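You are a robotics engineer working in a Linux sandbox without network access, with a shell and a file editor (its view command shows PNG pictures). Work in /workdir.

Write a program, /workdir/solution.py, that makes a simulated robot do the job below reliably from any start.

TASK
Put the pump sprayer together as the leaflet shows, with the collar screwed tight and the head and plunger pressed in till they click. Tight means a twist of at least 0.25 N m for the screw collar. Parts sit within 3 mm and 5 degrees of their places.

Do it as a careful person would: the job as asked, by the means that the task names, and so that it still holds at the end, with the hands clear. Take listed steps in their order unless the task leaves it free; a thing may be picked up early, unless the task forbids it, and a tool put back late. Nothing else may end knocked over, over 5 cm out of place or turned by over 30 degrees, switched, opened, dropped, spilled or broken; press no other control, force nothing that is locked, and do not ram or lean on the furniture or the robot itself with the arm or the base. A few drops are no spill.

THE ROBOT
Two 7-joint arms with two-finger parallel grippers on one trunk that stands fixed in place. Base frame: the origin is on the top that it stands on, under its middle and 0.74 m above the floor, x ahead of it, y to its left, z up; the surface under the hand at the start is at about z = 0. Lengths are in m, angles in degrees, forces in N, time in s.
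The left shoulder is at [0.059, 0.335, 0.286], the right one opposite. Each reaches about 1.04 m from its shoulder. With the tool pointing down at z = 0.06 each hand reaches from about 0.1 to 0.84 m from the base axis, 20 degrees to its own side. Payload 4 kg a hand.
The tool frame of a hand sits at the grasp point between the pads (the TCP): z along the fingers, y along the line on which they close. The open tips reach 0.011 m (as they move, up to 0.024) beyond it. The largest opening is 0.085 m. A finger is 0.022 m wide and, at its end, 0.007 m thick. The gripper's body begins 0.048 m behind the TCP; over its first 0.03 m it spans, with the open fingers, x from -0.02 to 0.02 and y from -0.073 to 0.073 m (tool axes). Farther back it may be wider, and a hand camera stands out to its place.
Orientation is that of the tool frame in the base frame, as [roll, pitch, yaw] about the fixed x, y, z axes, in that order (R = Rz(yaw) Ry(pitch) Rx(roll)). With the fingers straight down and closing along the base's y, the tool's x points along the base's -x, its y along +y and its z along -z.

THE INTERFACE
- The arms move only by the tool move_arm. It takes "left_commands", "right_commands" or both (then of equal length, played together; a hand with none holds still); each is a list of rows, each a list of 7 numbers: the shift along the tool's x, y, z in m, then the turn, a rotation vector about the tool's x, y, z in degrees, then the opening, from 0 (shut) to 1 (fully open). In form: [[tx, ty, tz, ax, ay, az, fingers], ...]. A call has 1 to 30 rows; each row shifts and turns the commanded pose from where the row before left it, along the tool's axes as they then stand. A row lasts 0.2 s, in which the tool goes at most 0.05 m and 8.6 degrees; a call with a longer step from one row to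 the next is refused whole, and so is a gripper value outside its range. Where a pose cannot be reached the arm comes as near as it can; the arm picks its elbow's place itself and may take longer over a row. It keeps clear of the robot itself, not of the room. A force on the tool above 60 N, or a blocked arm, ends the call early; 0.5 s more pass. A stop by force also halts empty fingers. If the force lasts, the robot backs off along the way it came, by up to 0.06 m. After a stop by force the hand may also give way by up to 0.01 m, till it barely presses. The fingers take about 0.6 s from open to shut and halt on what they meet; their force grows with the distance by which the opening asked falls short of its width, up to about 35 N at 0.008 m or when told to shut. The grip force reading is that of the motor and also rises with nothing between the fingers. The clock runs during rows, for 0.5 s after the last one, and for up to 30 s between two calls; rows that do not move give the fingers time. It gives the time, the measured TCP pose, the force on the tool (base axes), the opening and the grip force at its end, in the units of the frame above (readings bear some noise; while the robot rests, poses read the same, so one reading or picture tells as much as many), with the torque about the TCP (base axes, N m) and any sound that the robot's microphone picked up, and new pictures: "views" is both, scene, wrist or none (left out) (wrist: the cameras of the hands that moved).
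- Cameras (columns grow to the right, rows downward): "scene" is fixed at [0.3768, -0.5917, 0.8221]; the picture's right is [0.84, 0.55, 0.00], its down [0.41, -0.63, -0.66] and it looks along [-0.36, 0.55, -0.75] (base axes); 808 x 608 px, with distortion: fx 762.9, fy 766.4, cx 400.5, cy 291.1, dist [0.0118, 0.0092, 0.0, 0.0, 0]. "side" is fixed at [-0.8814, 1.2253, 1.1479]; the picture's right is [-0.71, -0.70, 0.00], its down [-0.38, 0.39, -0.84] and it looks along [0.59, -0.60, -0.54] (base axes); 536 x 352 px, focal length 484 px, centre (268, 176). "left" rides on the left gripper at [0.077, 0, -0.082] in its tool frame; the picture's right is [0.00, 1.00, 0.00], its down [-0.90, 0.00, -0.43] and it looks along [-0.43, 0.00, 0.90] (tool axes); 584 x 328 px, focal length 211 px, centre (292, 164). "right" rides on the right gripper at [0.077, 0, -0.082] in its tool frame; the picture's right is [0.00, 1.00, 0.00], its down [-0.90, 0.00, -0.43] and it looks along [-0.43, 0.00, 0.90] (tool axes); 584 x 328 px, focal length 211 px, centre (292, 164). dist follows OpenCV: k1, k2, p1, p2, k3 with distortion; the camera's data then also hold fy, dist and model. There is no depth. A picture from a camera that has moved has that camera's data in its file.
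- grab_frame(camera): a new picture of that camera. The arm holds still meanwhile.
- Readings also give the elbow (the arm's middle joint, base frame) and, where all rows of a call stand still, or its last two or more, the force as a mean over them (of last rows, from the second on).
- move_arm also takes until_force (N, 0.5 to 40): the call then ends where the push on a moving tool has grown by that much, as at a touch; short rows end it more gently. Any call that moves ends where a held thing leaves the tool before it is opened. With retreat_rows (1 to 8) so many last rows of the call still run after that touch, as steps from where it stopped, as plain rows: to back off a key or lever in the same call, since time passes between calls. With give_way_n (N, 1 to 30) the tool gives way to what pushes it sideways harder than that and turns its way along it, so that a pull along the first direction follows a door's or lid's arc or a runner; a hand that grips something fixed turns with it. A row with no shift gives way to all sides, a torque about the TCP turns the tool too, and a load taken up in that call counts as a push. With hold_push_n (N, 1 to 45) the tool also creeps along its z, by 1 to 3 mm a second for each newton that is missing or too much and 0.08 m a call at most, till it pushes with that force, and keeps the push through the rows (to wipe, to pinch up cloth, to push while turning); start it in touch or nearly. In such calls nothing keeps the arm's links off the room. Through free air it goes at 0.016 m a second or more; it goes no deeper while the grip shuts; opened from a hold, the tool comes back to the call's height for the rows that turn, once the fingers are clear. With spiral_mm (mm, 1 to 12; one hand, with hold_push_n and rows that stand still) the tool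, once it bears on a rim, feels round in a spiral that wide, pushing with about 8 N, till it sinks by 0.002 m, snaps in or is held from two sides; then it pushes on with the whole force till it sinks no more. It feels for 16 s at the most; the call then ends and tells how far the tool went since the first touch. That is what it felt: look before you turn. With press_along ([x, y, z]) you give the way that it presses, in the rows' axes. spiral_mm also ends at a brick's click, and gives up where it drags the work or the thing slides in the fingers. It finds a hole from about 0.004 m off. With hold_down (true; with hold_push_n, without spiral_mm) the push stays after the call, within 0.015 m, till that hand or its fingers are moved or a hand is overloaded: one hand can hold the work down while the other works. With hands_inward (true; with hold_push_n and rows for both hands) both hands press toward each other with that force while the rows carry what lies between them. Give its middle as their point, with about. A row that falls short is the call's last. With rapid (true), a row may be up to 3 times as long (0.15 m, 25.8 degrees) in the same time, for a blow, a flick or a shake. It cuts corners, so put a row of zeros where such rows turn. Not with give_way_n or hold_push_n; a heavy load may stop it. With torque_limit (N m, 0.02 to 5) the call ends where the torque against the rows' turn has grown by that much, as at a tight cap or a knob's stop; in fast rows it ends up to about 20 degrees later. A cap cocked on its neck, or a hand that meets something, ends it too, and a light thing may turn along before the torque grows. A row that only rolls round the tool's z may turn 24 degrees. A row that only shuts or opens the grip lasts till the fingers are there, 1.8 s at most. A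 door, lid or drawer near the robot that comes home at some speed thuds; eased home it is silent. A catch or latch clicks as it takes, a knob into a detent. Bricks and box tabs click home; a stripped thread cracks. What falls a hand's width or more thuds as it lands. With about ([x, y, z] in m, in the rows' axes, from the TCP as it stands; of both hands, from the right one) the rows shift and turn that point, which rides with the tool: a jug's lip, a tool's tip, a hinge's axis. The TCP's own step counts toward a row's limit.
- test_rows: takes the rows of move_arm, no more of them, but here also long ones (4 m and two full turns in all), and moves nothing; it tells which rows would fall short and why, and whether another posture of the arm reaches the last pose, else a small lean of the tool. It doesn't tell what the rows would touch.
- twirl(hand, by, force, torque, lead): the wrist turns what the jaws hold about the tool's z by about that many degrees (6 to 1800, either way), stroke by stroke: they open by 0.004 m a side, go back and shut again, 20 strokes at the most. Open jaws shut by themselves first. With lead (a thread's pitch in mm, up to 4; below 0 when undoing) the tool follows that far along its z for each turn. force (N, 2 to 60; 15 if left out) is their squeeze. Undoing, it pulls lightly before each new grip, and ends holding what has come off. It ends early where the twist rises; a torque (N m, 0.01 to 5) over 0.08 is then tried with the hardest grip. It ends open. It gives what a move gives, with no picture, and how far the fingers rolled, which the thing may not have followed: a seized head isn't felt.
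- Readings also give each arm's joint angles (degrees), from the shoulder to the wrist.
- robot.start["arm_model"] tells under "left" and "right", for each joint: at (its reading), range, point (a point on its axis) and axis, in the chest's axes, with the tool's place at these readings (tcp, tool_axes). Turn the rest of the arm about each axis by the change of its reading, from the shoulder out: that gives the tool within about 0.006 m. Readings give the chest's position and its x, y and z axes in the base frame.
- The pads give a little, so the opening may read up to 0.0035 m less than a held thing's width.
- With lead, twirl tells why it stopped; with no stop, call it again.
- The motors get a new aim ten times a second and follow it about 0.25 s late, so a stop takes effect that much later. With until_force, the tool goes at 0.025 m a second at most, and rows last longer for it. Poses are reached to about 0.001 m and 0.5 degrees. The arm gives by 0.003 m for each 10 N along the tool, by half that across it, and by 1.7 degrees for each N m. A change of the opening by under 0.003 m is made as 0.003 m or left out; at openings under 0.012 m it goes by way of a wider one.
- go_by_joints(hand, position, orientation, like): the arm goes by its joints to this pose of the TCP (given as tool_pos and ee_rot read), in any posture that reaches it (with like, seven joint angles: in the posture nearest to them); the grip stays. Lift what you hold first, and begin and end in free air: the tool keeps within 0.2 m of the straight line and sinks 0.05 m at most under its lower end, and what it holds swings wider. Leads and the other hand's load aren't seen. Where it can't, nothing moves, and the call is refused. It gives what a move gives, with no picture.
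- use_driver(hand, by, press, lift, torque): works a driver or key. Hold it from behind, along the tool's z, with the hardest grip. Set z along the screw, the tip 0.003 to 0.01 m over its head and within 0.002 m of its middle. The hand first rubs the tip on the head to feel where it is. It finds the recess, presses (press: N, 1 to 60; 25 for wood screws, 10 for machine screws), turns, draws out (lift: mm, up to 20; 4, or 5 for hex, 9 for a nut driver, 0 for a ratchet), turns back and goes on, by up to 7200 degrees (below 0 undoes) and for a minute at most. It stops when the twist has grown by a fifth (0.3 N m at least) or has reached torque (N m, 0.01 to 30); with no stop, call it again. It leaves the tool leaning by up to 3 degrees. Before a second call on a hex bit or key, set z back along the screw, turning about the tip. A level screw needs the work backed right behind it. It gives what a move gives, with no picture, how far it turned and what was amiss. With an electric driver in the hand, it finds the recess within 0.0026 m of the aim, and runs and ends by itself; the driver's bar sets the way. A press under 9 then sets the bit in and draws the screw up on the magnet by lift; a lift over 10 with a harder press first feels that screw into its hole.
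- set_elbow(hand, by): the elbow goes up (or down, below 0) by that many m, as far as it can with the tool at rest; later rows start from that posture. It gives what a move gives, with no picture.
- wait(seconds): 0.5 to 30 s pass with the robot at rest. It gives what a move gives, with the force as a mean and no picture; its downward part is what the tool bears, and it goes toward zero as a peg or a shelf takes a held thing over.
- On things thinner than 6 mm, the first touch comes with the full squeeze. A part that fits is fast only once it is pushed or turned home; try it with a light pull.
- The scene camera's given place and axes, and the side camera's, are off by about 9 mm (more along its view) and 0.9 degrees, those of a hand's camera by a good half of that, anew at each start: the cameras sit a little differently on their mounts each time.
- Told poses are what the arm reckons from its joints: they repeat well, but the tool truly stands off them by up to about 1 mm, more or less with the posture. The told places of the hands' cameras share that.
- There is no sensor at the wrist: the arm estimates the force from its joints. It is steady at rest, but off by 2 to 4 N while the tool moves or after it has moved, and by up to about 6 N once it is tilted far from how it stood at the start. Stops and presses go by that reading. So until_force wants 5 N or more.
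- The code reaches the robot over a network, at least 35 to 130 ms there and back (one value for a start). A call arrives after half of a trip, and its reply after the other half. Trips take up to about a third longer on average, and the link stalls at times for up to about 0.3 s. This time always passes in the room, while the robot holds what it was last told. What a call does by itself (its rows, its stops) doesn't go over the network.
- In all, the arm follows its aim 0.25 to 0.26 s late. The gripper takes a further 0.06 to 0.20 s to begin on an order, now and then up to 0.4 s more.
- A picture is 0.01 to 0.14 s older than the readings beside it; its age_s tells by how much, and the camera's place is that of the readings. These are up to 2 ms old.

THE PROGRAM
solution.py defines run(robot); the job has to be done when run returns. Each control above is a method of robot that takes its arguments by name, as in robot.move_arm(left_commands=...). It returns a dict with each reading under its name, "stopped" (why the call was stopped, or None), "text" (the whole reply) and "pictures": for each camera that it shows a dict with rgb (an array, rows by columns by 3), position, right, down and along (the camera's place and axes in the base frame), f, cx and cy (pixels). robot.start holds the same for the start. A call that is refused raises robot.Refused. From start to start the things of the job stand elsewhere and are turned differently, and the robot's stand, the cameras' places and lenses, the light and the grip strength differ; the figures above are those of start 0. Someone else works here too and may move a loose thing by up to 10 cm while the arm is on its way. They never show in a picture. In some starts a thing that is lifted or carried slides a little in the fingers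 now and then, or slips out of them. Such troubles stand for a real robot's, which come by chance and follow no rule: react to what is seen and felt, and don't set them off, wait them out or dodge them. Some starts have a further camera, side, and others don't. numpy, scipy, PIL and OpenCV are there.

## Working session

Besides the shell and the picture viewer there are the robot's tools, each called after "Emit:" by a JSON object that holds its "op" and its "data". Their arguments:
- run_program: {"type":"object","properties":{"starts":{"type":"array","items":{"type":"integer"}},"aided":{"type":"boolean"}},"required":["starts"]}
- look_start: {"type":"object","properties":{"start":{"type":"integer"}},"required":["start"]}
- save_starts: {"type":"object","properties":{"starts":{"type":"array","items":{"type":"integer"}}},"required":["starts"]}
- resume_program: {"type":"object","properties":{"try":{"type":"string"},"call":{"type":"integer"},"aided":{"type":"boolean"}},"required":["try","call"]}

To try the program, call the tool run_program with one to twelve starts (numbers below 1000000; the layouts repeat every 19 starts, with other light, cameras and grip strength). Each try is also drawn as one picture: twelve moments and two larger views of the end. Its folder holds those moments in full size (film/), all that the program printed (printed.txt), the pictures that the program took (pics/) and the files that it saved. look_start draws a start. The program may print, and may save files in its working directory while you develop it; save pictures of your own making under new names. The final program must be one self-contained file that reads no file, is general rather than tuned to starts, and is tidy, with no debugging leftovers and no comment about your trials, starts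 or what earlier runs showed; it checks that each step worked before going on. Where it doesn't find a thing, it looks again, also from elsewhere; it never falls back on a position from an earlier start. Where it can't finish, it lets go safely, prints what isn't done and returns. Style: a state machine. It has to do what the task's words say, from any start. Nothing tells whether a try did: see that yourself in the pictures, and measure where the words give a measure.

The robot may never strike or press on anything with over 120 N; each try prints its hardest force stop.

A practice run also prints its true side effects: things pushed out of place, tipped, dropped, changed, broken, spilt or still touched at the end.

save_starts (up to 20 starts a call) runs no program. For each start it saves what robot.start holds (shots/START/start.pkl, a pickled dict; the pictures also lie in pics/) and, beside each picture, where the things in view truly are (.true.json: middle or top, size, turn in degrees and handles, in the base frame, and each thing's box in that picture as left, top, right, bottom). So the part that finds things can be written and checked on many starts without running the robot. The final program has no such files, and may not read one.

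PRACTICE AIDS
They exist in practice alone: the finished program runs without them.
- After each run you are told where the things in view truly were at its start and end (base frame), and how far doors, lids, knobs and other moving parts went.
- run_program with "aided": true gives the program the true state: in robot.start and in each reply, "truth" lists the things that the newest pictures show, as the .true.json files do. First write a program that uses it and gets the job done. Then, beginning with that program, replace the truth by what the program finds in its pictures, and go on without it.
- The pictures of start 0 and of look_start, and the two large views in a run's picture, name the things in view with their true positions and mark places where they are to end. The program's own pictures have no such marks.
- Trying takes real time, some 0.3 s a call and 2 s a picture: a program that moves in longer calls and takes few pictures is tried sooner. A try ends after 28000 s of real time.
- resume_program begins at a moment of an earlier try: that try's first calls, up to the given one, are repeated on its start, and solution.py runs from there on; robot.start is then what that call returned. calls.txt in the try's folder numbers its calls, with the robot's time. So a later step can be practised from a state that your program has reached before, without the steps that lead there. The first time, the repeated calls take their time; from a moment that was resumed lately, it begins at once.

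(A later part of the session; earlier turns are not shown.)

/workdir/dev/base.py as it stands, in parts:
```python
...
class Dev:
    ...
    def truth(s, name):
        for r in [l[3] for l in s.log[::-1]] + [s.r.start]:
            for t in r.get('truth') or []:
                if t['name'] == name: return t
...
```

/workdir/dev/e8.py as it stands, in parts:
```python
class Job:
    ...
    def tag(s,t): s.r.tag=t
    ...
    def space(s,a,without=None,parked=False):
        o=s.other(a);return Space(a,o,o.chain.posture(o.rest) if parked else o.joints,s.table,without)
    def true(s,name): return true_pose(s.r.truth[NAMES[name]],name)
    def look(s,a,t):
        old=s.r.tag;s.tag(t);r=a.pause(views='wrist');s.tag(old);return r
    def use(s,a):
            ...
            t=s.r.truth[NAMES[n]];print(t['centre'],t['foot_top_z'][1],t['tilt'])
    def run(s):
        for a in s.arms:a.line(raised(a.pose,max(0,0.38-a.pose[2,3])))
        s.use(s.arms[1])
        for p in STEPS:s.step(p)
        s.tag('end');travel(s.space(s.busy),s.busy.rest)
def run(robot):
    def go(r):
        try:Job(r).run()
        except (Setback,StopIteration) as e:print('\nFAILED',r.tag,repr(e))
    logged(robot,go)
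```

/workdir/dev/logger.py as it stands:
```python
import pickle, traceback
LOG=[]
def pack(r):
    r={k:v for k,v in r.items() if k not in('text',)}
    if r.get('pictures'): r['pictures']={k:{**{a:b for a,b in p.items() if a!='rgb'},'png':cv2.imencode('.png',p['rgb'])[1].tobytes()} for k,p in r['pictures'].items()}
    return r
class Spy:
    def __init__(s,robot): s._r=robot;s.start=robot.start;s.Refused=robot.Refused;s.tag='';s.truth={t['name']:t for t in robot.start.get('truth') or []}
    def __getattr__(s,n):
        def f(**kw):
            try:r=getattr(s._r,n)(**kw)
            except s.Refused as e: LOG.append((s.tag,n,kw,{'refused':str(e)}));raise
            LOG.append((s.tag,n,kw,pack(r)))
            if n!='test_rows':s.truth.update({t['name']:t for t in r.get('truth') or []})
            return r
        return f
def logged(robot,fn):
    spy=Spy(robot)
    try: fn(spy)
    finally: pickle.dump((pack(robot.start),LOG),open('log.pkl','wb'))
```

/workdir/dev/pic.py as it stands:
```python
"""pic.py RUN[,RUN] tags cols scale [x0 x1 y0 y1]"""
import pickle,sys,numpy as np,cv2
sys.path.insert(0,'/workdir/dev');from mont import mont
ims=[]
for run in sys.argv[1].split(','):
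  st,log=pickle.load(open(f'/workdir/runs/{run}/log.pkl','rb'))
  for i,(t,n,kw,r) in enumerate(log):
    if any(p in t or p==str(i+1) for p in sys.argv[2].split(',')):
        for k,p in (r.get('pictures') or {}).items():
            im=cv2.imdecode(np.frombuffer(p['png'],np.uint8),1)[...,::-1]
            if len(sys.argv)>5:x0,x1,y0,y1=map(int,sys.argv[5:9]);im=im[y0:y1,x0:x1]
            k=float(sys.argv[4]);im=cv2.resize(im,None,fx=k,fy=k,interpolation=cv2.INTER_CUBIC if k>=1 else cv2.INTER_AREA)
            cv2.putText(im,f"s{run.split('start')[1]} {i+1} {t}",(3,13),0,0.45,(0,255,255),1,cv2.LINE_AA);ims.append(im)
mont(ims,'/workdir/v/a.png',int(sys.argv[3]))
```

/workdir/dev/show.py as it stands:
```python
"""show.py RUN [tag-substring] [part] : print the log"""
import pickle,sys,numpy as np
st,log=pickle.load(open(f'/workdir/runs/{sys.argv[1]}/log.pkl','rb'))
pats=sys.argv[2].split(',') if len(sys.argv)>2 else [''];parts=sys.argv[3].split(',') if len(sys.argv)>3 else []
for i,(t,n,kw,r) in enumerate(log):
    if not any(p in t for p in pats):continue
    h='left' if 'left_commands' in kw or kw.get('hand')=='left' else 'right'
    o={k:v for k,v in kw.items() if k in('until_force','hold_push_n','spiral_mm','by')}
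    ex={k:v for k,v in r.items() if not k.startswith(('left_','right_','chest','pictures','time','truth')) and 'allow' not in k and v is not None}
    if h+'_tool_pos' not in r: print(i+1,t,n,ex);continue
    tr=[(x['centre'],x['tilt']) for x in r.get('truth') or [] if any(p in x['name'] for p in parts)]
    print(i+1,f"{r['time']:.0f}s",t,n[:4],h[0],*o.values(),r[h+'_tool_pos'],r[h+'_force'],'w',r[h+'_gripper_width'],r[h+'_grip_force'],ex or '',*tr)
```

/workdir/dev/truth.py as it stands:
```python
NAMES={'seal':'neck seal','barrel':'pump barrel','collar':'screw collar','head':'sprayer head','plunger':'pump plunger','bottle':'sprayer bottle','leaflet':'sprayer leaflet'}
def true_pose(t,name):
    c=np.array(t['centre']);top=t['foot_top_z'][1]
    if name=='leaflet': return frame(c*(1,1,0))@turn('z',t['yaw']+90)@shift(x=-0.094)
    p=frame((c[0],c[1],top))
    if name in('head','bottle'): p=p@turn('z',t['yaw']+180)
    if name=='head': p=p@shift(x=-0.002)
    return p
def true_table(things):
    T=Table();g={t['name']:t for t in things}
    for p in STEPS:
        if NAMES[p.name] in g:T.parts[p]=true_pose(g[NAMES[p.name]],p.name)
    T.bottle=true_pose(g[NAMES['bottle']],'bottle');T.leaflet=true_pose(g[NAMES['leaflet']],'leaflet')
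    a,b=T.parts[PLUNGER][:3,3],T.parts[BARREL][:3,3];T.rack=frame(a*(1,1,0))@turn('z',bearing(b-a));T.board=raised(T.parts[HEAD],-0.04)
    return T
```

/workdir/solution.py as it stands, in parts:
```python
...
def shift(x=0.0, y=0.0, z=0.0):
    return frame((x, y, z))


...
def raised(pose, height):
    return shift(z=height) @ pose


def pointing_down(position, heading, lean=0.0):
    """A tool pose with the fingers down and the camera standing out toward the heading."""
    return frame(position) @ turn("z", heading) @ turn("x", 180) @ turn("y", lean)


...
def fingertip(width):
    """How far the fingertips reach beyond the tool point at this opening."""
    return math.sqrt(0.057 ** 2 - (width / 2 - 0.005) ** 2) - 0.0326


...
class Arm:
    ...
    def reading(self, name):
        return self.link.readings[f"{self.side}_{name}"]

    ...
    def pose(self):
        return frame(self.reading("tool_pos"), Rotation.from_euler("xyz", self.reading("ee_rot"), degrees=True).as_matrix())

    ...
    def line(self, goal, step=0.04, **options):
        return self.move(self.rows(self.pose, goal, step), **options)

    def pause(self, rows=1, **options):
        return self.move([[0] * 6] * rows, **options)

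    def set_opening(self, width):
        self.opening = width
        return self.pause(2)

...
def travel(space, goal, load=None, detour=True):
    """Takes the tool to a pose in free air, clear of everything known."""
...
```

Emit:
{"op": "run_program", "data": {"starts": [0,1,2,3,4,6,7,8,9,11,12,13], "aided": true}}

```text
start 0: the program ran to its end; ended at 66 s after 30 calls; force stops 0; side effects: none; picture: runs/012_start0/film.png
truly, at the start (base frame, m): neck seal middle [0.061, 0.23, 0.006], turned -125.0 degrees; pump barrel middle [0.18, 0.32, 0.092], turned -90.0 degrees; screw collar middle [0.074, -0.215, 0.011], turned -102.0 degrees; sprayer head middle [0.2, -0.198, 0.025], turned -90.0 degrees; pump plunger middle [0.18, 0.26, 0.099], turned -90.0 degrees; sprayer leaflet middle [0.372, -0.073, 0.133], turned -87.0 degrees; sprayer bottle middle [0.16, 0.05, 0.069], turned -90.0 degrees; glass polish tub middle [0.53, 0.57, 0.045], turned -72.0 degrees
truly, at the end (base frame, m): neck seal middle [0.263, 0.16, 0.008], turned 72.0 degrees; pump barrel middle [0.18, 0.32, 0.092], turned -90.0 degrees; screw collar middle [0.074, -0.215, 0.011], turned -102.0 degrees; sprayer head middle [0.2, -0.198, 0.025], turned -90.0 degrees; pump plunger middle [0.18, 0.26, 0.099], turned -90.0 degrees; sprayer bottle middle [0.16, 0.05, 0.069], turned -90.0 degrees; sprayer leaflet middle [0.372, -0.073, 0.133], turned -87.0 degrees; glass polish tub middle [0.53, 0.57, 0.045], turned -72.0 degrees
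seal right h-130 l-15 ok w 0.0188 
FAILED seal:carry Setback('a move was cut short: stopped (right hand): the held thing left the tool; the commanded pose is now the measured one')

start 1: the program ran to its end; ended at 358 s after 154 calls; force stops 0; side effects: none; picture: runs/012_start1/film.png
truly, at the start (base frame, m): neck seal middle [0.095, 0.188, 0.006], turned -88.0 degrees; pump barrel middle [0.23, 0.27, 0.092], turned -90.0 degrees; screw collar middle [0.131, -0.245, 0.011], turned -59.0 degrees; sprayer head middle [0.25, -0.248, 0.025], turned -90.0 degrees; pump plunger middle [0.23, 0.21, 0.099], turned -90.0 degrees; sprayer leaflet middle [0.476, -0.063, 0.133], turned -97.0 degrees; sprayer bottle middle [0.21, 0.0, 0.069], turned -90.0 degrees
truly, at the end (base frame, m): neck seal middle [0.211, 0.0, 0.127], turned -119.0 degrees; pump barrel middle [0.211, 0.001, 0.095], turned -99.0 degrees; screw collar middle [0.21, 0.0, 0.13], turned -40.0 degrees; sprayer head middle [0.211, 0.003, 0.157], turned -90.0 degrees; pump plunger middle [0.211, 0.001, 0.142], turned -121.0 degrees; glass polish tub middle [0.58, 0.52, 0.045], turned -72.0 degrees
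seal right h45 l0 ok w 0.018 inhand [ 1. -0.  0.] 0 stop 5.4  SPIRAL 5.2 None  [0.21, -0.001, 0.127] 0.133 0
barrel right h75 l0 ok w 0.0224 inhand [ 0. -0. -0.] 0 stop -0.3  [0.209, 0.001, 0.095] 0.173 0
collar left h10 l-10 ok w 0.0524 inhand [ 0.  1. -0.] 0 stop 0.3  [0.21, 0.0, 0.139] 0.15 0
twirl 950.0 None [0.2108, 0.0007, 0.147]
twirl 120.0 the twist at the wrist rose to the torque asked for [0.2104, 0.0005, 0.1475]
[0.21, 0.0, 0.13] 0.141 0
head left h-90 l0 ok w 0.0381 inhand [0. 2. 0.] 0 stop 17.8  push -1.6 snap [0.211, 0.003, 0.157] 0.174 1
plunger left h-35 l0 ok w 0.0337 inhand [ 0.  0. -2.] 0 stop 3.0  push 1.9 snap [0.211, 0.001, 0.142] 0.201 0

start 2: the program ran to its end; ended at 349 s after 155 calls; force stops 0; side effects: none; picture: runs/012_start2/film.png
truly, at the start (base frame, m): neck seal middle [0.111, 0.189, 0.006], turned -61.0 degrees; pump barrel middle [0.23, 0.27, 0.092], turned -90.0 degrees; screw collar middle [0.132, -0.137, 0.011], turned -85.0 degrees; sprayer head middle [0.25, -0.248, 0.025], turned -90.0 degrees; pump plunger middle [0.23, 0.21, 0.099], turned -90.0 degrees; sprayer leaflet middle [0.483, -0.043, 0.133], turned -74.0 degrees; sprayer bottle middle [0.21, 0.0, 0.069], turned -90.0 degrees
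truly, at the end (base frame, m): neck seal middle [0.211, -0.001, 0.127], turned -85.0 degrees; pump barrel middle [0.211, -0.001, 0.095], turned -94.0 degrees; screw collar middle [0.21, 0.0, 0.13], turned -91.0 degrees; sprayer head middle [0.211, 0.001, 0.157], turned -91.0 degrees; pump plunger middle [0.211, -0.001, 0.142], turned -120.0 degrees; glass polish tub middle [0.58, 0.52, 0.045], turned -72.0 degrees
seal right h170 l0 ok w 0.018 inhand [ 0. -0. -0.] 0 stop 5.7  SPIRAL 6.8 None  [0.209, 0.0, 0.127] 0.133 0
barrel right h75 l0 ok w 0.0224 inhand [  0.  -0. -20.] 0 stop 20.6  [0.21, 0.0, 0.095] 0.173 0
collar left h-80 l0 ok w 0.0527 inhand [-0.  0.  0.] 0 stop -0.2  [0.21, 0.0, 0.139] 0.15 0
twirl 950.0 None [0.2101, 0.0005, 0.1458]
twirl 120.0 the twist at the wrist rose to the torque asked for [0.2103, 0.0004, 0.1451]
[0.21, 0.0, 0.13] 0.141 0
head left h-90 l0 ok w 0.0381 inhand [-0.  2.  0.] 0 stop 16.8  push -4.1 snap [0.211, 0.001, 0.157] 0.174 1
plunger left h-35 l0 ok w 0.034 inhand [-0. -0. -0.] 0 stop 1.5  push 0.3 snap [0.211, -0.001, 0.142] 0.201 0

start 3: the program ran to its end; ended at 359 s after 155 calls; force stops 0; side effects: none; picture: runs/012_start3/film.png
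truly, at the start (base frame, m): neck seal middle [0.215, 0.111, 0.006], turned -83.0 degrees; pump barrel middle [0.23, 0.27, 0.092], turned -90.0 degrees; screw collar middle [0.162, -0.128, 0.011], turned -128.0 degrees; sprayer head middle [0.25, -0.248, 0.025], turned -90.0 degrees; pump plunger middle [0.23, 0.21, 0.099], turned -90.0 degrees; sprayer leaflet middle [0.472, -0.028, 0.133], turned -99.0 degrees; glass polish tub middle [0.58, 0.52, 0.045], turned -72.0 degrees; sprayer bottle middle [0.21, 0.0, 0.069], turned -90.0 degrees
truly, at the end (base frame, m): neck seal middle [0.211, -0.001, 0.127], turned -111.0 degrees; screw collar middle [0.21, -0.001, 0.13], turned -130.0 degrees; sprayer head middle [0.211, 0.001, 0.157], turned -91.0 degrees; pump plunger middle [0.211, -0.001, 0.142], turned -122.0 degrees; glass polish tub middle [0.58, 0.52, 0.045], turned -72.0 degrees
seal right h-140 l-5 ok w 0.0187 inhand [-1.  0. -0.] 1 stop 5.4  SPIRAL 5.7 None  [0.209, 0.001, 0.127] 0.133 0
barrel right h75 l0 ok w 0.0223 inhand [ 0. -0.  0.] 0 stop 0.0  [0.21, 0.0, 0.095] 0.173 0
collar left h-75 l0 ok w 0.0524 inhand [ 0.  0. -0.] 0 stop 0.1  [0.21, 0.0, 0.139] 0.15 0
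twirl 950.0 None [0.2102, 0.0006, 0.1464]
twirl 144.0 the twist at the wrist rose to the torque asked for [0.2096, 0.0004, 0.1466]
[0.21, 0.0, 0.13] 0.141 0
head left h-90 l0 ok w 0.0379 inhand [0. 1. 0.] 0 stop 17.3  push -4.2 snap [0.212, 0.001, 0.157] 0.174 1
plunger left h-35 l0 ok w 0.0336 inhand [-0. -0. -2.] 0 stop 3.1  push 1.6 snap [0.211, -0.001, 0.142] 0.201 0

start 4: the program ran to its end; ended at 348 s after 156 calls; force stops 0; side effects: none; picture: runs/012_start4/film.png
truly, at the start (base frame, m): neck seal middle [0.162, 0.144, 0.006], turned -112.0 degrees; pump barrel middle [0.23, 0.27, 0.092], turned -90.0 degrees; screw collar middle [0.011, -0.11, 0.011], turned -68.0 degrees; sprayer head middle [0.25, -0.248, 0.025], turned -90.0 degrees; pump plunger middle [0.23, 0.21, 0.099], turned -90.0 degrees; sprayer leaflet middle [0.501, -0.122, 0.133], turned -81.0 degrees; glass polish tub middle [0.58, 0.52, 0.045], turned -72.0 degrees; sprayer bottle middle [0.21, 0.0, 0.069], turned -90.0 degrees
truly, at the end (base frame, m): neck seal middle [0.211, -0.001, 0.127], turned -126.0 degrees; pump barrel middle [0.211, 0.0, 0.095], turned -86.0 degrees; screw collar middle [0.21, 0.0, 0.13], turned -43.0 degrees; sprayer head middle [0.211, 0.002, 0.157], turned -90.0 degrees; pump plunger middle [0.211, 0.0, 0.142], turned -120.0 degrees; glass polish tub middle [0.58, 0.52, 0.045], turned -72.0 degrees
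seal right h-15 l10 ok w 0.0184 inhand [1. 1. 0.] 1 stop 6.2  SPIRAL 5.5 None  [0.211, 0.0, 0.127] 0.133 0
barrel right h75 l0 ok w 0.0224 inhand [-0. -0. -0.] 0 stop 58.7  [0.211, 0.001, 0.095] 0.173 0
collar left h-100 l0 ok w 0.0528 inhand [ 0.  0. -1.] 0 stop 0.3  [0.21, 0.0, 0.139] 0.15 0
twirl 950.0 None [0.2113, 0.0001, 0.149]
twirl 120.0 the twist at the wrist rose to the torque asked for [0.2107, 0.0001, 0.1498]
[0.21, 0.0, 0.13] 0.141 0
head left h-90 l0 ok w 0.038 inhand [-0.  2.  0.] 0 stop 17.4  push -3.6 snap [0.211, 0.002, 0.157] 0.174 1
plunger left h-35 l0 ok w 0.034 inhand [-0. -0.  0.] 0 stop 1.1  push -0.1 snap [0.211, 0.0, 0.142] 0.201 0

start 6: the program ran to its end; ended at 357 s after 159 calls; force stops 0; side effects: none; picture: runs/012_start6/film.png
truly, at the start (base frame, m): neck seal middle [0.095, 0.065, 0.006], turned -108.0 degrees; pump barrel middle [0.23, 0.27, 0.092], turned -90.0 degrees; screw collar middle [0.103, -0.151, 0.011], turned -61.0 degrees; sprayer head middle [0.25, -0.248, 0.025], turned -90.0 degrees; pump plunger middle [0.23, 0.21, 0.099], turned -90.0 degrees; sprayer leaflet middle [0.447, 0.098, 0.133], turned -98.0 degrees; sprayer bottle middle [0.21, 0.0, 0.069], turned -90.0 degrees
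truly, at the end (base frame, m): neck seal middle [0.21, -0.001, 0.127], turned -115.0 degrees; pump barrel middle [0.21, -0.001, 0.095], turned -102.0 degrees; screw collar middle [0.21, 0.0, 0.13], turned -66.0 degrees; sprayer head middle [0.211, 0.001, 0.156], turned -91.0 degrees; pump plunger middle [0.21, -0.001, 0.142], turned -120.0 degrees; glass polish tub middle [0.58, 0.52, 0.045], turned -72.0 degrees
seal right h-175 l5 ok w 0.0185 inhand [-0.  0.  1.] 0 stop 6.1  SPIRAL 6.2 None  [0.21, -0.001, 0.127] 0.133 0
barrel right h75 l0 ok w 0.0224 inhand [ 1. -0.  1.] 0 stop -0.5  [0.21, -0.002, 0.095] 0.173 0
collar moved [ 0.103 -0.151  0.022] [ 0.165 -0.134  0.022]
collar left h-75 l0 ok w 0.0516 inhand [ 0.  0. -0.] 0 stop 0.1  [0.21, 0.0, 0.139] 0.15 0
twirl 950.0 None [0.2107, 0.0002, 0.1475]
twirl 120.0 the twist at the wrist rose to the torque asked for [0.2117, 0.0002, 0.148]
[0.21, 0.0, 0.13] 0.141 0
head left h-90 l0 ok w 0.038 inhand [ 1.  2. -0.] 0 stop 17.1  push -1.0 snap [0.211, 0.001, 0.156] 0.173 1
plunger left h-35 l0 ok w 0.0341 inhand [-1.  0. -0.] 0 stop 1.0  push 0.0 snap [0.21, -0.001, 0.142] 0.201 0

start 7: the program ran to its end; ended at 377 s after 173 calls; force stops 0; side effects: none; picture: runs/012_start7/film.png
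truly, at the start (base frame, m): neck seal middle [0.212, 0.108, 0.006], turned -67.0 degrees; pump barrel middle [0.23, 0.27, 0.092], turned -90.0 degrees; screw collar middle [0.013, -0.108, 0.011], turned -66.0 degrees; sprayer head middle [0.25, -0.248, 0.025], turned -90.0 degrees; pump plunger middle [0.23, 0.21, 0.099], turned -90.0 degrees; sprayer leaflet middle [0.481, 0.056, 0.133], turned -101.0 degrees; sprayer bottle middle [0.21, 0.0, 0.069], turned -90.0 degrees; glass polish tub middle [0.58, 0.52, 0.045], turned -72.0 degrees
truly, at the end (base frame, m): pump barrel middle [0.21, 0.0, 0.095], turned -99.0 degrees; screw collar middle [0.21, 0.0, 0.13], turned -44.0 degrees; sprayer head middle [0.21, 0.001, 0.166], turned -88.0 degrees; pump plunger middle [0.21, -0.002, 0.15], turned -121.0 degrees; glass polish tub middle [0.58, 0.52, 0.045], turned -72.0 degrees
seal right h125 l0 ok MOVED late [0.212 0.108 0.012] [0.299 0.132 0.012]
seal right h85 l10 ok w 0.0185 inhand [-1.  0.  0.] 0 stop 6.2  SPIRAL 5.3 None  [0.21, 0.0, 0.127] 0.133 0
barrel right h75 l0 ok w 0.0223 inhand [-1.  0.  1.] 0 stop -0.2  [0.21, -0.001, 0.095] 0.173 0
collar left h-110 l0 ok w 0.0511 inhand [-0.  1.  0.] 0 stop -0.3  [0.21, 0.0, 0.139] 0.15 0
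twirl 950.0 None [0.2107, 0.0008, 0.1468]
twirl 120.0 the twist at the wrist rose to the torque asked for [0.2109, 0.0003, 0.1475]
[0.21, 0.0, 0.13] 0.141 0
head left h-90 l0 ok w 0.0379 inhand [-0.  2.  1.] 2 stop 16.7  push 9.0  push 8.6  push 8.3  push 7.4  [0.209, 0.0, 0.166] 0.188 4
plunger left h-35 l0 ok w 0.0341 inhand [-0. -0.  0.] 0 stop 9.0  push 8.8  push 8.6  push 8.4  push 8.2  [0.21, -0.002, 0.15] 0.21 2

start 8: the program ran to its end; ended at 374 s after 159 calls; force stops 0; side effects: none; picture: runs/012_start8/film.png
truly, at the start (base frame, m): neck seal middle [0.081, 0.244, 0.006], turned -93.0 degrees; pump barrel middle [0.23, 0.27, 0.092], turned -90.0 degrees; screw collar middle [0.089, -0.197, 0.011], turned -69.0 degrees; sprayer head middle [0.25, -0.248, 0.025], turned -90.0 degrees; pump plunger middle [0.23, 0.21, 0.099], turned -90.0 degrees; sprayer leaflet middle [0.467, -0.084, 0.133], turned -70.0 degrees; sprayer bottle middle [0.21, 0.0, 0.069], turned -90.0 degrees
truly, at the end (base frame, m): neck seal middle [0.201, -0.023, 0.026], turned 170.0 degrees; pump barrel middle [0.21, 0.001, 0.091], turned -95.0 degrees; screw collar middle [0.21, -0.001, 0.13], turned -38.0 degrees; sprayer head middle [0.21, 0.002, 0.156], turned -90.0 degrees; pump plunger middle [0.21, 0.0, 0.141], turned -121.0 degrees; glass polish tub middle [0.58, 0.52, 0.045], turned -72.0 degrees
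seal right h-70 l-25 ok w 0.0188 inhand [ 0. -1.  0.] 1 stop 5.1  SPIRAL 0.4 None  [0.2, -0.023, 0.027] 0.046 36
barrel right h75 l0 ok w 0.0224 inhand [-1.  0. -0.] 0 stop -3.9  [0.21, 0.0, 0.091] 0.169 0
collar left h15 l0 ok w 0.0528 inhand [-0.  0.  0.] 0 stop 0.1  [0.21, 0.0, 0.139] 0.15 0
twirl 950.0 None [0.2107, 0.0007, 0.1497]
twirl 119.0 the twist at the wrist rose to the torque asked for [0.2102, -0.0004, 0.1498]
[0.21, 0.0, 0.13] 0.141 0
head left h-90 l0 ok w 0.038 inhand [-0.  2.  1.] 0 stop 12.4  push -6.6  push -8.9  push -8.9  push -8.9  [0.211, 0.001, 0.156] 0.172 0
plunger left h-35 l0 ok w 0.034 inhand [0. 0. 0.] 0 stop -1.3  push -2.6  push -2.6  push -2.7  push -2.7  [0.21, 0.0, 0.141] 0.2 0

start 9: the program ran to its end; ended at 353 s after 157 calls; force stops 0; side effects: none; picture: runs/012_start9/film.png
truly, at the start (base frame, m): neck seal middle [0.145, 0.13, 0.006], turned -110.0 degrees; pump barrel middle [0.23, 0.17, 0.092], turned -90.0 degrees; screw collar middle [0.036, -0.176, 0.011], turned -91.0 degrees; sprayer head middle [0.25, -0.348, 0.025], turned -90.0 degrees; pump plunger middle [0.23, 0.11, 0.099], turned -90.0 degrees; sprayer leaflet middle [0.503, -0.011, 0.133], turned -98.0 degrees; sprayer bottle middle [0.21, -0.1, 0.069], turned -90.0 degrees
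truly, at the end (base frame, m): neck seal middle [0.21, -0.1, 0.127], turned -120.0 degrees; pump barrel middle [0.211, -0.101, 0.095], turned -98.0 degrees; screw collar middle [0.21, -0.1, 0.13], turned -72.0 degrees; sprayer head middle [0.211, -0.099, 0.156], turned -90.0 degrees; pump plunger middle [0.211, -0.101, 0.142], turned -101.0 degrees
seal right h150 l-15 ok w 0.0184 inhand [-0. -0.  2.] 4 stop 5.4  SPIRAL 4.6 None  [0.21, -0.099, 0.127] 0.133 0
barrel right h70 l0 ok w 0.0216 inhand [-1. -2. -4.] 2 stop 65.4  [0.21, -0.101, 0.095] 0.173 0
collar left h-135 l0 ok w 0.0513 inhand [-0.  0.  0.] 0 stop -0.1  [0.21, -0.101, 0.139] 0.15 0
twirl 930.0 None [0.2109, -0.0996, 0.1489]
twirl 144.0 the twist at the wrist rose to the torque asked for [0.2108, -0.1008, 0.1478]
[0.21, -0.1, 0.13] 0.141 0
head left h-90 l0 ok w 0.0381 inhand [ 1.  2. -0.] 0 stop 19.4  push -3.4 snap [0.211, -0.098, 0.156] 0.173 1
plunger left h-50 l0 ok w 0.0335 inhand [-0.  0.  0.] 0 stop 3.1  push 2.1 snap [0.211, -0.101, 0.142] 0.201 0

start 11: the program ran to its end; ended at 297 s after 161 calls; force stops 0; side effects: none; picture: runs/012_start11/film.png
truly, at the start (base frame, m): neck seal middle [0.168, 0.168, 0.006], turned -108.0 degrees; pump barrel middle [0.23, 0.27, 0.092], turned -90.0 degrees; screw collar middle [0.129, -0.101, 0.011], turned -94.0 degrees; sprayer head middle [0.25, -0.248, 0.025], turned -90.0 degrees; pump plunger middle [0.23, 0.21, 0.099], turned -90.0 degrees; sprayer leaflet middle [0.404, -0.103, 0.133], turned -90.0 degrees; sprayer bottle middle [0.21, 0.0, 0.069], turned -90.0 degrees
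truly, at the end (base frame, m): neck seal middle [0.21, 0.002, 0.11], turned -151.0 degrees; pump barrel middle [0.293, 0.064, 0.015], turned -176.0 degrees; screw collar middle [0.247, 0.136, 0.027], turned 58.0 degrees; sprayer head middle [0.319, 0.054, 0.033], turned -93.0 degrees; pump plunger middle [0.276, -0.045, 0.019], turned 163.0 degrees; glass polish tub middle [0.58, 0.52, 0.045], turned -72.0 degrees
seal right h-145 l-30 ok w 0.0183 inhand [0. 1. 1.] 1 stop 5.9  SPIRAL 4.1 None  [0.209, 0.003, 0.11] 0.139 90
barrel right h75 l0 ok w 0.0225 inhand [ 0. -1.  1.] 1 stop 112.6  [0.297, 0.063, 0.016] 0.052 83
collar left h-80 l0 ok w 0.0513 inhand [ 0.  0. -0.] 0 stop -4.0  [0.246, 0.136, 0.027] 0.054 90
twirl 72.0 the twist at the wrist rose to the torque asked for [0.2422, 0.1314, 0.0602]
[0.247, 0.136, 0.027] 0.06 90
head left h-90 l0 ok w 0.0381 inhand [ 0.  2. -0.] 0 stop -3.5  push -52.3  push -99.5  push -118.4  push -124.1  [0.314, 0.057, 0.039] 0.085 36
plunger left h-35 l0 ok w 0.0339 inhand [-0. -0.  0.] 0 stop -4.6  push -52.1  push -56.6  push -56.9  push -56.9  [0.276, -0.045, 0.019] 0.042 92

start 12: the program ran to its end; ended at 333 s after 154 calls; force stops 0; side effects: none; picture: runs/012_start12/film.png
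truly, at the start (base frame, m): neck seal middle [0.054, 0.111, 0.006], turned -81.0 degrees; pump barrel middle [0.23, 0.27, 0.092], turned -90.0 degrees; screw collar middle [0.034, -0.103, 0.011], turned -82.0 degrees; sprayer head middle [0.25, -0.248, 0.025], turned -90.0 degrees; pump plunger middle [0.23, 0.21, 0.099], turned -90.0 degrees; sprayer leaflet middle [0.452, -0.031, 0.133], turned -74.0 degrees; sprayer bottle middle [0.21, 0.0, 0.069], turned -90.0 degrees; glass polish tub middle [0.58, 0.52, 0.045], turned -72.0 degrees
truly, at the end (base frame, m): neck seal middle [0.21, 0.0, 0.127], turned -111.0 degrees; pump barrel middle [0.21, 0.0, 0.095], turned -92.0 degrees; screw collar middle [0.21, 0.0, 0.13], turned -66.0 degrees; sprayer head middle [0.21, 0.002, 0.156], turned -91.0 degrees; pump plunger middle [0.21, 0.0, 0.142], turned -123.0 degrees; glass polish tub middle [0.58, 0.52, 0.045], turned -72.0 degrees
seal right h90 l0 ok w 0.0185 inhand [-0. -0.  0.] 0 stop 4.3  [0.211, 0.0, 0.127] 0.133 0
barrel right h75 l0 ok w 0.0224 inhand [-0. -0.  0.] 0 stop 0.4  [0.209, 0.001, 0.095] 0.173 0
collar left h-55 l0 ok w 0.0529 inhand [ 1.  1. -0.] 0 stop -0.0  [0.21, 0.0, 0.139] 0.15 0
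twirl 950.0 None [0.2109, -0.0005, 0.148]
twirl 119.0 the twist at the wrist rose to the torque asked for [0.2113, -0.0006, 0.1479]
[0.21, 0.0, 0.13] 0.141 0
head left h-90 l0 ok w 0.0381 inhand [ 1.  2. -1.] 0 stop 18.0  push -0.8 snap [0.21, 0.002, 0.156] 0.172 0
plunger left h-35 l0 ok w 0.0336 inhand [ 0. -0. -2.] 0 stop 4.0  push 2.7 snap [0.21, 0.0, 0.142] 0.201 0

start 13: the program ran to its end; ended at 356 s after 154 calls; force stops 0; side effects: none; picture: runs/012_start13/film.png
truly, at the start (base frame, m): neck seal middle [0.115, 0.158, 0.006], turned -56.0 degrees; pump barrel middle [0.23, 0.27, 0.092], turned -90.0 degrees; screw collar middle [0.167, -0.179, 0.011], turned -122.0 degrees; sprayer head middle [0.25, -0.248, 0.025], turned -90.0 degrees; pump plunger middle [0.23, 0.21, 0.099], turned -90.0 degrees; sprayer leaflet middle [0.482, 0.116, 0.133], turned -72.0 degrees; sprayer bottle middle [0.21, 0.0, 0.069], turned -90.0 degrees
truly, at the end (base frame, m): neck seal middle [0.21, 0.0, 0.127], turned -68.0 degrees; pump barrel middle [0.21, 0.001, 0.095], turned -97.0 degrees; screw collar middle [0.21, 0.0, 0.13], turned -125.0 degrees; sprayer head middle [0.21, 0.003, 0.156], turned -90.0 degrees; pump plunger middle [0.21, 0.001, 0.142], turned -120.0 degrees; glass polish tub middle [0.58, 0.52, 0.045], turned -72.0 degrees
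seal right h70 l0 ok w 0.0184 inhand [-0. -0. -0.] 0 stop 5.1  SPIRAL 4.8 None  [0.211, -0.001, 0.127] 0.133 0
barrel right h75 l0 ok w 0.0223 inhand [ 1. -0.  0.] 0 stop -0.2  [0.209, 0.0, 0.095] 0.173 0
collar left h-70 l0 ok w 0.0524 inhand [-1.  1.  1.] 0 stop -0.5  [0.21, 0.0, 0.139] 0.15 0
twirl 950.0 None [0.2106, 0.0007, 0.1476]
twirl 119.0 the twist at the wrist rose to the torque asked for [0.2105, 0.0011, 0.1472]
[0.21, 0.0, 0.13] 0.141 0
head left h-90 l0 ok w 0.038 inhand [-0.  2. -0.] 0 stop 17.6  push -3.7 snap [0.21, 0.003, 0.156] 0.174 1
plunger left h-35 l0 ok w 0.034 inhand [0. 0. 0.] 0 stop 1.2  push -0.3 snap [0.21, 0.001, 0.142] 0.201 0
```

```bash
cd /workdir; sed -i "s/^    if h+'_tool_pos' not in r/    ex={k:(str(v)[:70]) for k,v in ex.items() if not k.startswith(('stopped in','stopped ('))}\n    if h+'_tool_pos' not in r/" dev/show.py; python3 dev/show.py 012_start8 seal:fit,seal:rel seal; python3 dev/show.py 012_start11 seal:fit,seal:rel seal; python3 dev/show.py 012_start0 seal:lift,seal:carry seal; python3 dev/show.py 012_start7 head:lift,head:carry,head:fit head; python3 dev/pic.py 012_start8,012_start11,012_start1 seal:gripped,seal:above,seal:fitted,seal:inspect 4 1.8 182 402 80 300
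```

```text
34 63s seal:fit move r [0.2111, -0.0069, 0.1695] [1.3, -1.0, 1.9] w 0.0188 40.1  ([0.21, 0.0, 0.147], 0)
35 64s seal:fit move r 7 [0.211, -0.007, 0.1613] [2.1, -1.3, 0.9] w 0.0188 39.7  ([0.21, 0.0, 0.139], 1)
36 66s seal:fit move r 7 [0.2116, -0.0063, 0.1549] [1.2, -1.7, 4.0] w 0.0188 39.7 {'stopped': 'stopped in row 4 (right hand): the force on the tool changed by as muc'} ([0.211, 0.0, 0.132], 1)
37 83s seal:fit move r 8 4 [0.2102, -0.0065, 0.1502] [3.4, 1.1, 10.0] w 0.0185 39.6 {'the right tool went since the first touch': '[-0.0019, -0.0002, -0.0039]'} ([0.209, 0.0, 0.128], 1)
38 84s seal:fitted move r [0.2102, -0.0065, 0.1501] [3.4, 1.4, 9.5] w 0.0185 39.5  ([0.209, 0.0, 0.128], 1)
39 86s seal:release move r [0.2099, -0.0076, 0.15] [1.2, -0.8, 1.1] w 0.0617 0.0  ([0.2, -0.024, 0.027], 36)
40 87s seal:release move r [0.2089, -0.0087, 0.207] [0.2, -0.2, 1.5] w 0.0617 0.0  ([0.2, -0.023, 0.027], 36)
34 68s seal:fit move r [0.2017, -0.0008, 0.1679] [1.6, 0.1, -0.1] w 0.0183 30.9  ([0.211, 0.0, 0.147], 1)
35 69s seal:fit move r 7 [0.2011, -0.0005, 0.1611] [-0.3, -1.1, 0.8] w 0.0183 31.1  ([0.21, 0.0, 0.14], 1)
36 70s seal:fit move r 7 [0.202, -0.0005, 0.1543] [0.1, -2.1, 2.3] w 0.0183 30.5 {'stopped': 'stopped in row 4 (right hand): the force on the tool changed by as muc'} ([0.211, 0.0, 0.133], 1)
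37 88s seal:fit move r 8 4 [0.2015, 0.0051, 0.1524] [1.5, -5.2, 7.4] w 0.0183 30.9 {'the right tool went since the first touch': '[-0.0004, 0.0056, -0.0014]'} ([0.211, 0.006, 0.132], 2)
38 88s seal:fitted move r [0.2015, 0.0052, 0.1524] [1.5, -5.1, 7.3] w 0.0183 30.9  ([0.211, 0.006, 0.132], 2)
39 90s seal:release move r [0.2016, 0.0052, 0.1522] [0.5, -1.5, -1.0] w 0.0624 0.1  ([0.208, 0.004, 0.111], 93)
40 92s seal:release move r [0.2009, 0.0072, 0.2098] [1.1, -1.2, -0.7] w 0.0624 0.1  ([0.209, 0.003, 0.11], 90)
28 64s seal:lift move r [0.0572, 0.2268, 0.0678] [-0.3, 0.0, -1.3] w 0.0188 35.1  ([0.061, 0.23, 0.045], 0)
29 64s seal:lifted move r [0.0574, 0.2266, 0.0674] [-0.3, 0.0, -1.1] w 0.0188 34.8  ([0.061, 0.23, 0.045], 0)
30 66s seal:carry go_b r [0.1329, 0.1117, 0.1867] [-3.2, -0.7, 0.1] w 0.0 28.3 {'stopped': 'stopped (right hand): the held thing left the tool; the commanded pose', 'heard': 'thud'} ([0.263, 0.161, 0.007], 178)
132 312s head:lift move l [0.2494, -0.2496, 0.0897] [0.2, 1.1, 1.0] w 0.0379 38.3  ([0.249, -0.248, 0.074], 0)
133 313s head:lifted move l [0.2494, -0.2501, 0.0901] [-0.2, 1.3, 1.4] w 0.0379 38.0  ([0.249, -0.249, 0.074], 0)
134 315s head:carry go_b l [0.2094, 0.0006, 0.2699] [1.5, 1.3, 3.2] w 0.0379 38.5  ([0.209, 0.002, 0.254], 2)
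135 316s head:carry move l [0.2104, 0.0007, 0.2292] [-2.6, 2.3, 1.2] w 0.0379 39.1  ([0.21, 0.002, 0.213], 2)
137 318s head:fit move l [0.2095, -0.0015, 0.2159] [-0.2, 1.5, 2.9] w 0.0379 38.4  ([0.209, 0.0, 0.2], 2)
138 319s head:fit move l 7 [0.209, -0.0004, 0.2088] [-1.4, 0.0, 2.2] w 0.0379 38.0  ([0.209, 0.001, 0.193], 2)
139 321s head:fit move l 7 [0.2095, -0.0006, 0.1902] [-0.5, 0.2, -1.5] w 0.0379 38.7 {'stopped': 'stopped in row 6 (left hand): the force on the tool changed by as much'} ([0.209, 0.001, 0.174], 2)
140 323s head:fit move l 30.0 [0.2094, -0.0011, 0.1825] [-2.1, 6.8, 29.0] w 0.0379 39.1  ([0.209, 0.0, 0.167], 3)
141 325s head:fit move l 30.0 [0.2096, -0.0014, 0.1821] [-2.7, 6.9, 28.8] w 0.0379 38.8  ([0.209, 0.0, 0.167], 3)
142 327s head:fit move l 30.0 [0.2097, -0.0015, 0.1818] [-2.7, 6.8, 29.0] w 0.0379 39.0  ([0.209, 0.0, 0.166], 3)
143 330s head:fit move l 30.0 [0.2098, -0.0016, 0.1809] [-3.6, 3.9, 29.1] w 0.0379 38.9  ([0.21, 0.0, 0.166], 4)
144 330s head:fitted move l [0.2098, -0.0016, 0.1808] [-3.6, 3.8, 28.8] w 0.0379 39.2  ([0.21, 0.0, 0.166], 4)
```

View /workdir/v/a.png

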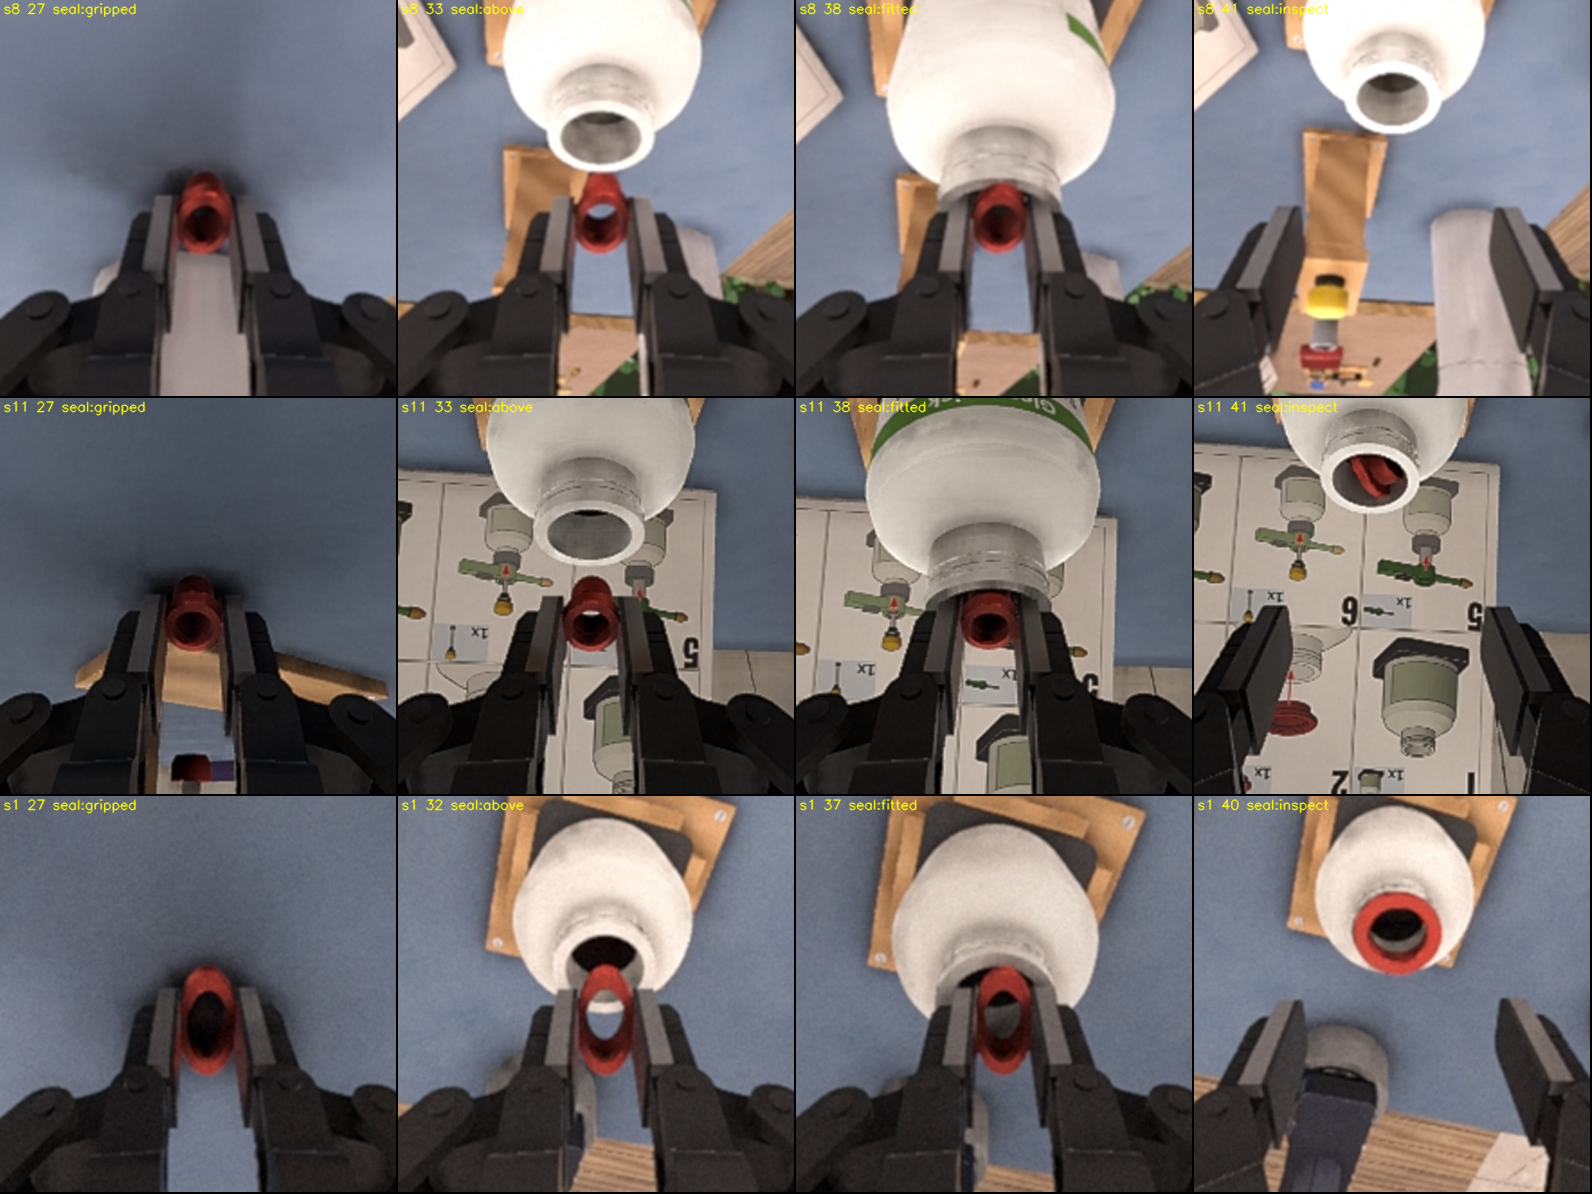

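```bash
cd /workdir && python3 - <<'E'
s=open('dev/e8.py').read()
s=s[:s.index('    def run(s):')]+'''    def run(s):
        for a in s.arms:a.line(raised(a.pose,max(0,0.38-a.pose[2,3])))
        a=s.arms[1];s.cal.add(a);s.use(a);travel(s.space(a),pointing_down((0.22,0,0.36),0));s.look(a,'overview');s.table=true_table(s.r.truth.values())
        T=lambda:s.r.truth['neck seal']
        for mode,w,tip in(('o',0.036,0.004),('o',0.033,0.004),('o',0.030,0.004),('o',0.027,0.004),('o',0.024,0.004),('o',0.030,0.0065),('w',0.0,0.005),('w',0.010,0.005)):
            s.tag(f'{mode}{w}');c=s.true('seal')[:3,3];o=0.055 if mode=='o' else 0.028
            a.set_opening(o);g=pointing_down((c[0],c[1],tip+fingertip(max(w,0.01))),80)
            if mode=='w':g=g@shift(y=0.014+0.0035-0.001)
            travel(s.space(a),raised(g,0.05));a.line(raised(g,0.015),step=0.02);r=a.line(g,step=0.005,until_force=8)
            if mode=='o':
                for x in np.arange(0.043,w,-0.0035):a.opening=x;a.pause(1)
            a.set_opening(w);s.look(a,f'{mode}{w} grip');o1=(a.width,a.reading('grip_force'))
            z=a.pose;a.line(raised(z,0.03),step=0.01);s.look(a,f'{mode}{w} up');t=T()
            print(mode,w,tip,bool(r['stopped']),o1,a.width,a.reading('grip_force'),t['centre'],t['tilt'])
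            a.line(raised(z,0.001),step=0.01);a.set_opening(o);a.line(raised(z,0.05));s.look(a,'x')
'''+s[s.index('def run(robot)'):]
open('dev/e9.py','w').write(s)
E
cat dev/p/[1-3]*.py dev/truth.py dev/logger.py dev/e9.py > solution.py
```

```text
(no output)
```

Emit:
{"op": "run_program", "data": {"starts": [10], "aided": true}}

```text
start 10: the program ran to its end; ended at 157 s after 130 calls; force stops 0; side effects: none; picture: runs/013_start10/film.png
truly, at the start (base frame, m): neck seal middle [0.139, 0.11, 0.006], turned -58.0 degrees; pump barrel middle [0.23, 0.27, 0.092], turned -90.0 degrees; screw collar middle [0.11, -0.227, 0.011], turned -52.0 degrees; sprayer head middle [0.25, -0.248, 0.025], turned -90.0 degrees; pump plunger middle [0.23, 0.21, 0.099], turned -90.0 degrees; sprayer leaflet middle [0.531, 0.068, 0.133], turned -90.0 degrees; sprayer bottle middle [0.21, 0.0, 0.069], turned -90.0 degrees; glass polish tub middle [0.58, 0.52, 0.045], turned -72.0 degrees
truly, at the end (base frame, m): neck seal middle [0.197, 0.101, 0.006], turned -145.0 degrees; pump barrel middle [0.23, 0.27, 0.092], turned -90.0 degrees; screw collar middle [0.11, -0.227, 0.011], turned -52.0 degrees; sprayer head middle [0.25, -0.248, 0.025], turned -90.0 degrees; pump plunger middle [0.23, 0.21, 0.099], turned -90.0 degrees; sprayer bottle middle [0.21, 0.0, 0.069], turned -90.0 degrees; sprayer leaflet middle [0.531, 0.068, 0.133], turned -90.0 degrees; glass polish tub middle [0.58, 0.52, 0.045], turned -72.0 degrees
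o 0.036 0.004 False (0.0369, 0.1) 0.0363 0.1 [0.137, 0.111, 0.006] 0
o 0.033 0.004 False (0.0335, 1.1) 0.0329 0.0 [0.142, 0.11, 0.006] 0
o 0.03 0.004 False (0.0301, 1.3) 0.0295 0.1 [0.147, 0.11, 0.006] 0
o 0.027 0.004 False (0.0267, 1.8) 0.0257 0.0 [0.188, 0.103, 0.006] 180
o 0.024 0.004 True (0.0257, 0.1) 0.0257 0.0 [0.197, 0.101, 0.006] 180
o 0.03 0.0065 True (0.0295, 0.0) 0.0295 0.0 [0.197, 0.101, 0.006] 180
w 0.0 0.005 True (0.0, 24.6) 0.0 24.7 [0.197, 0.101, 0.006] 180
w 0.01 0.005 True (0.0099, 0.1) 0.0099 0.1 [0.197, 0.101, 0.006] 180
```

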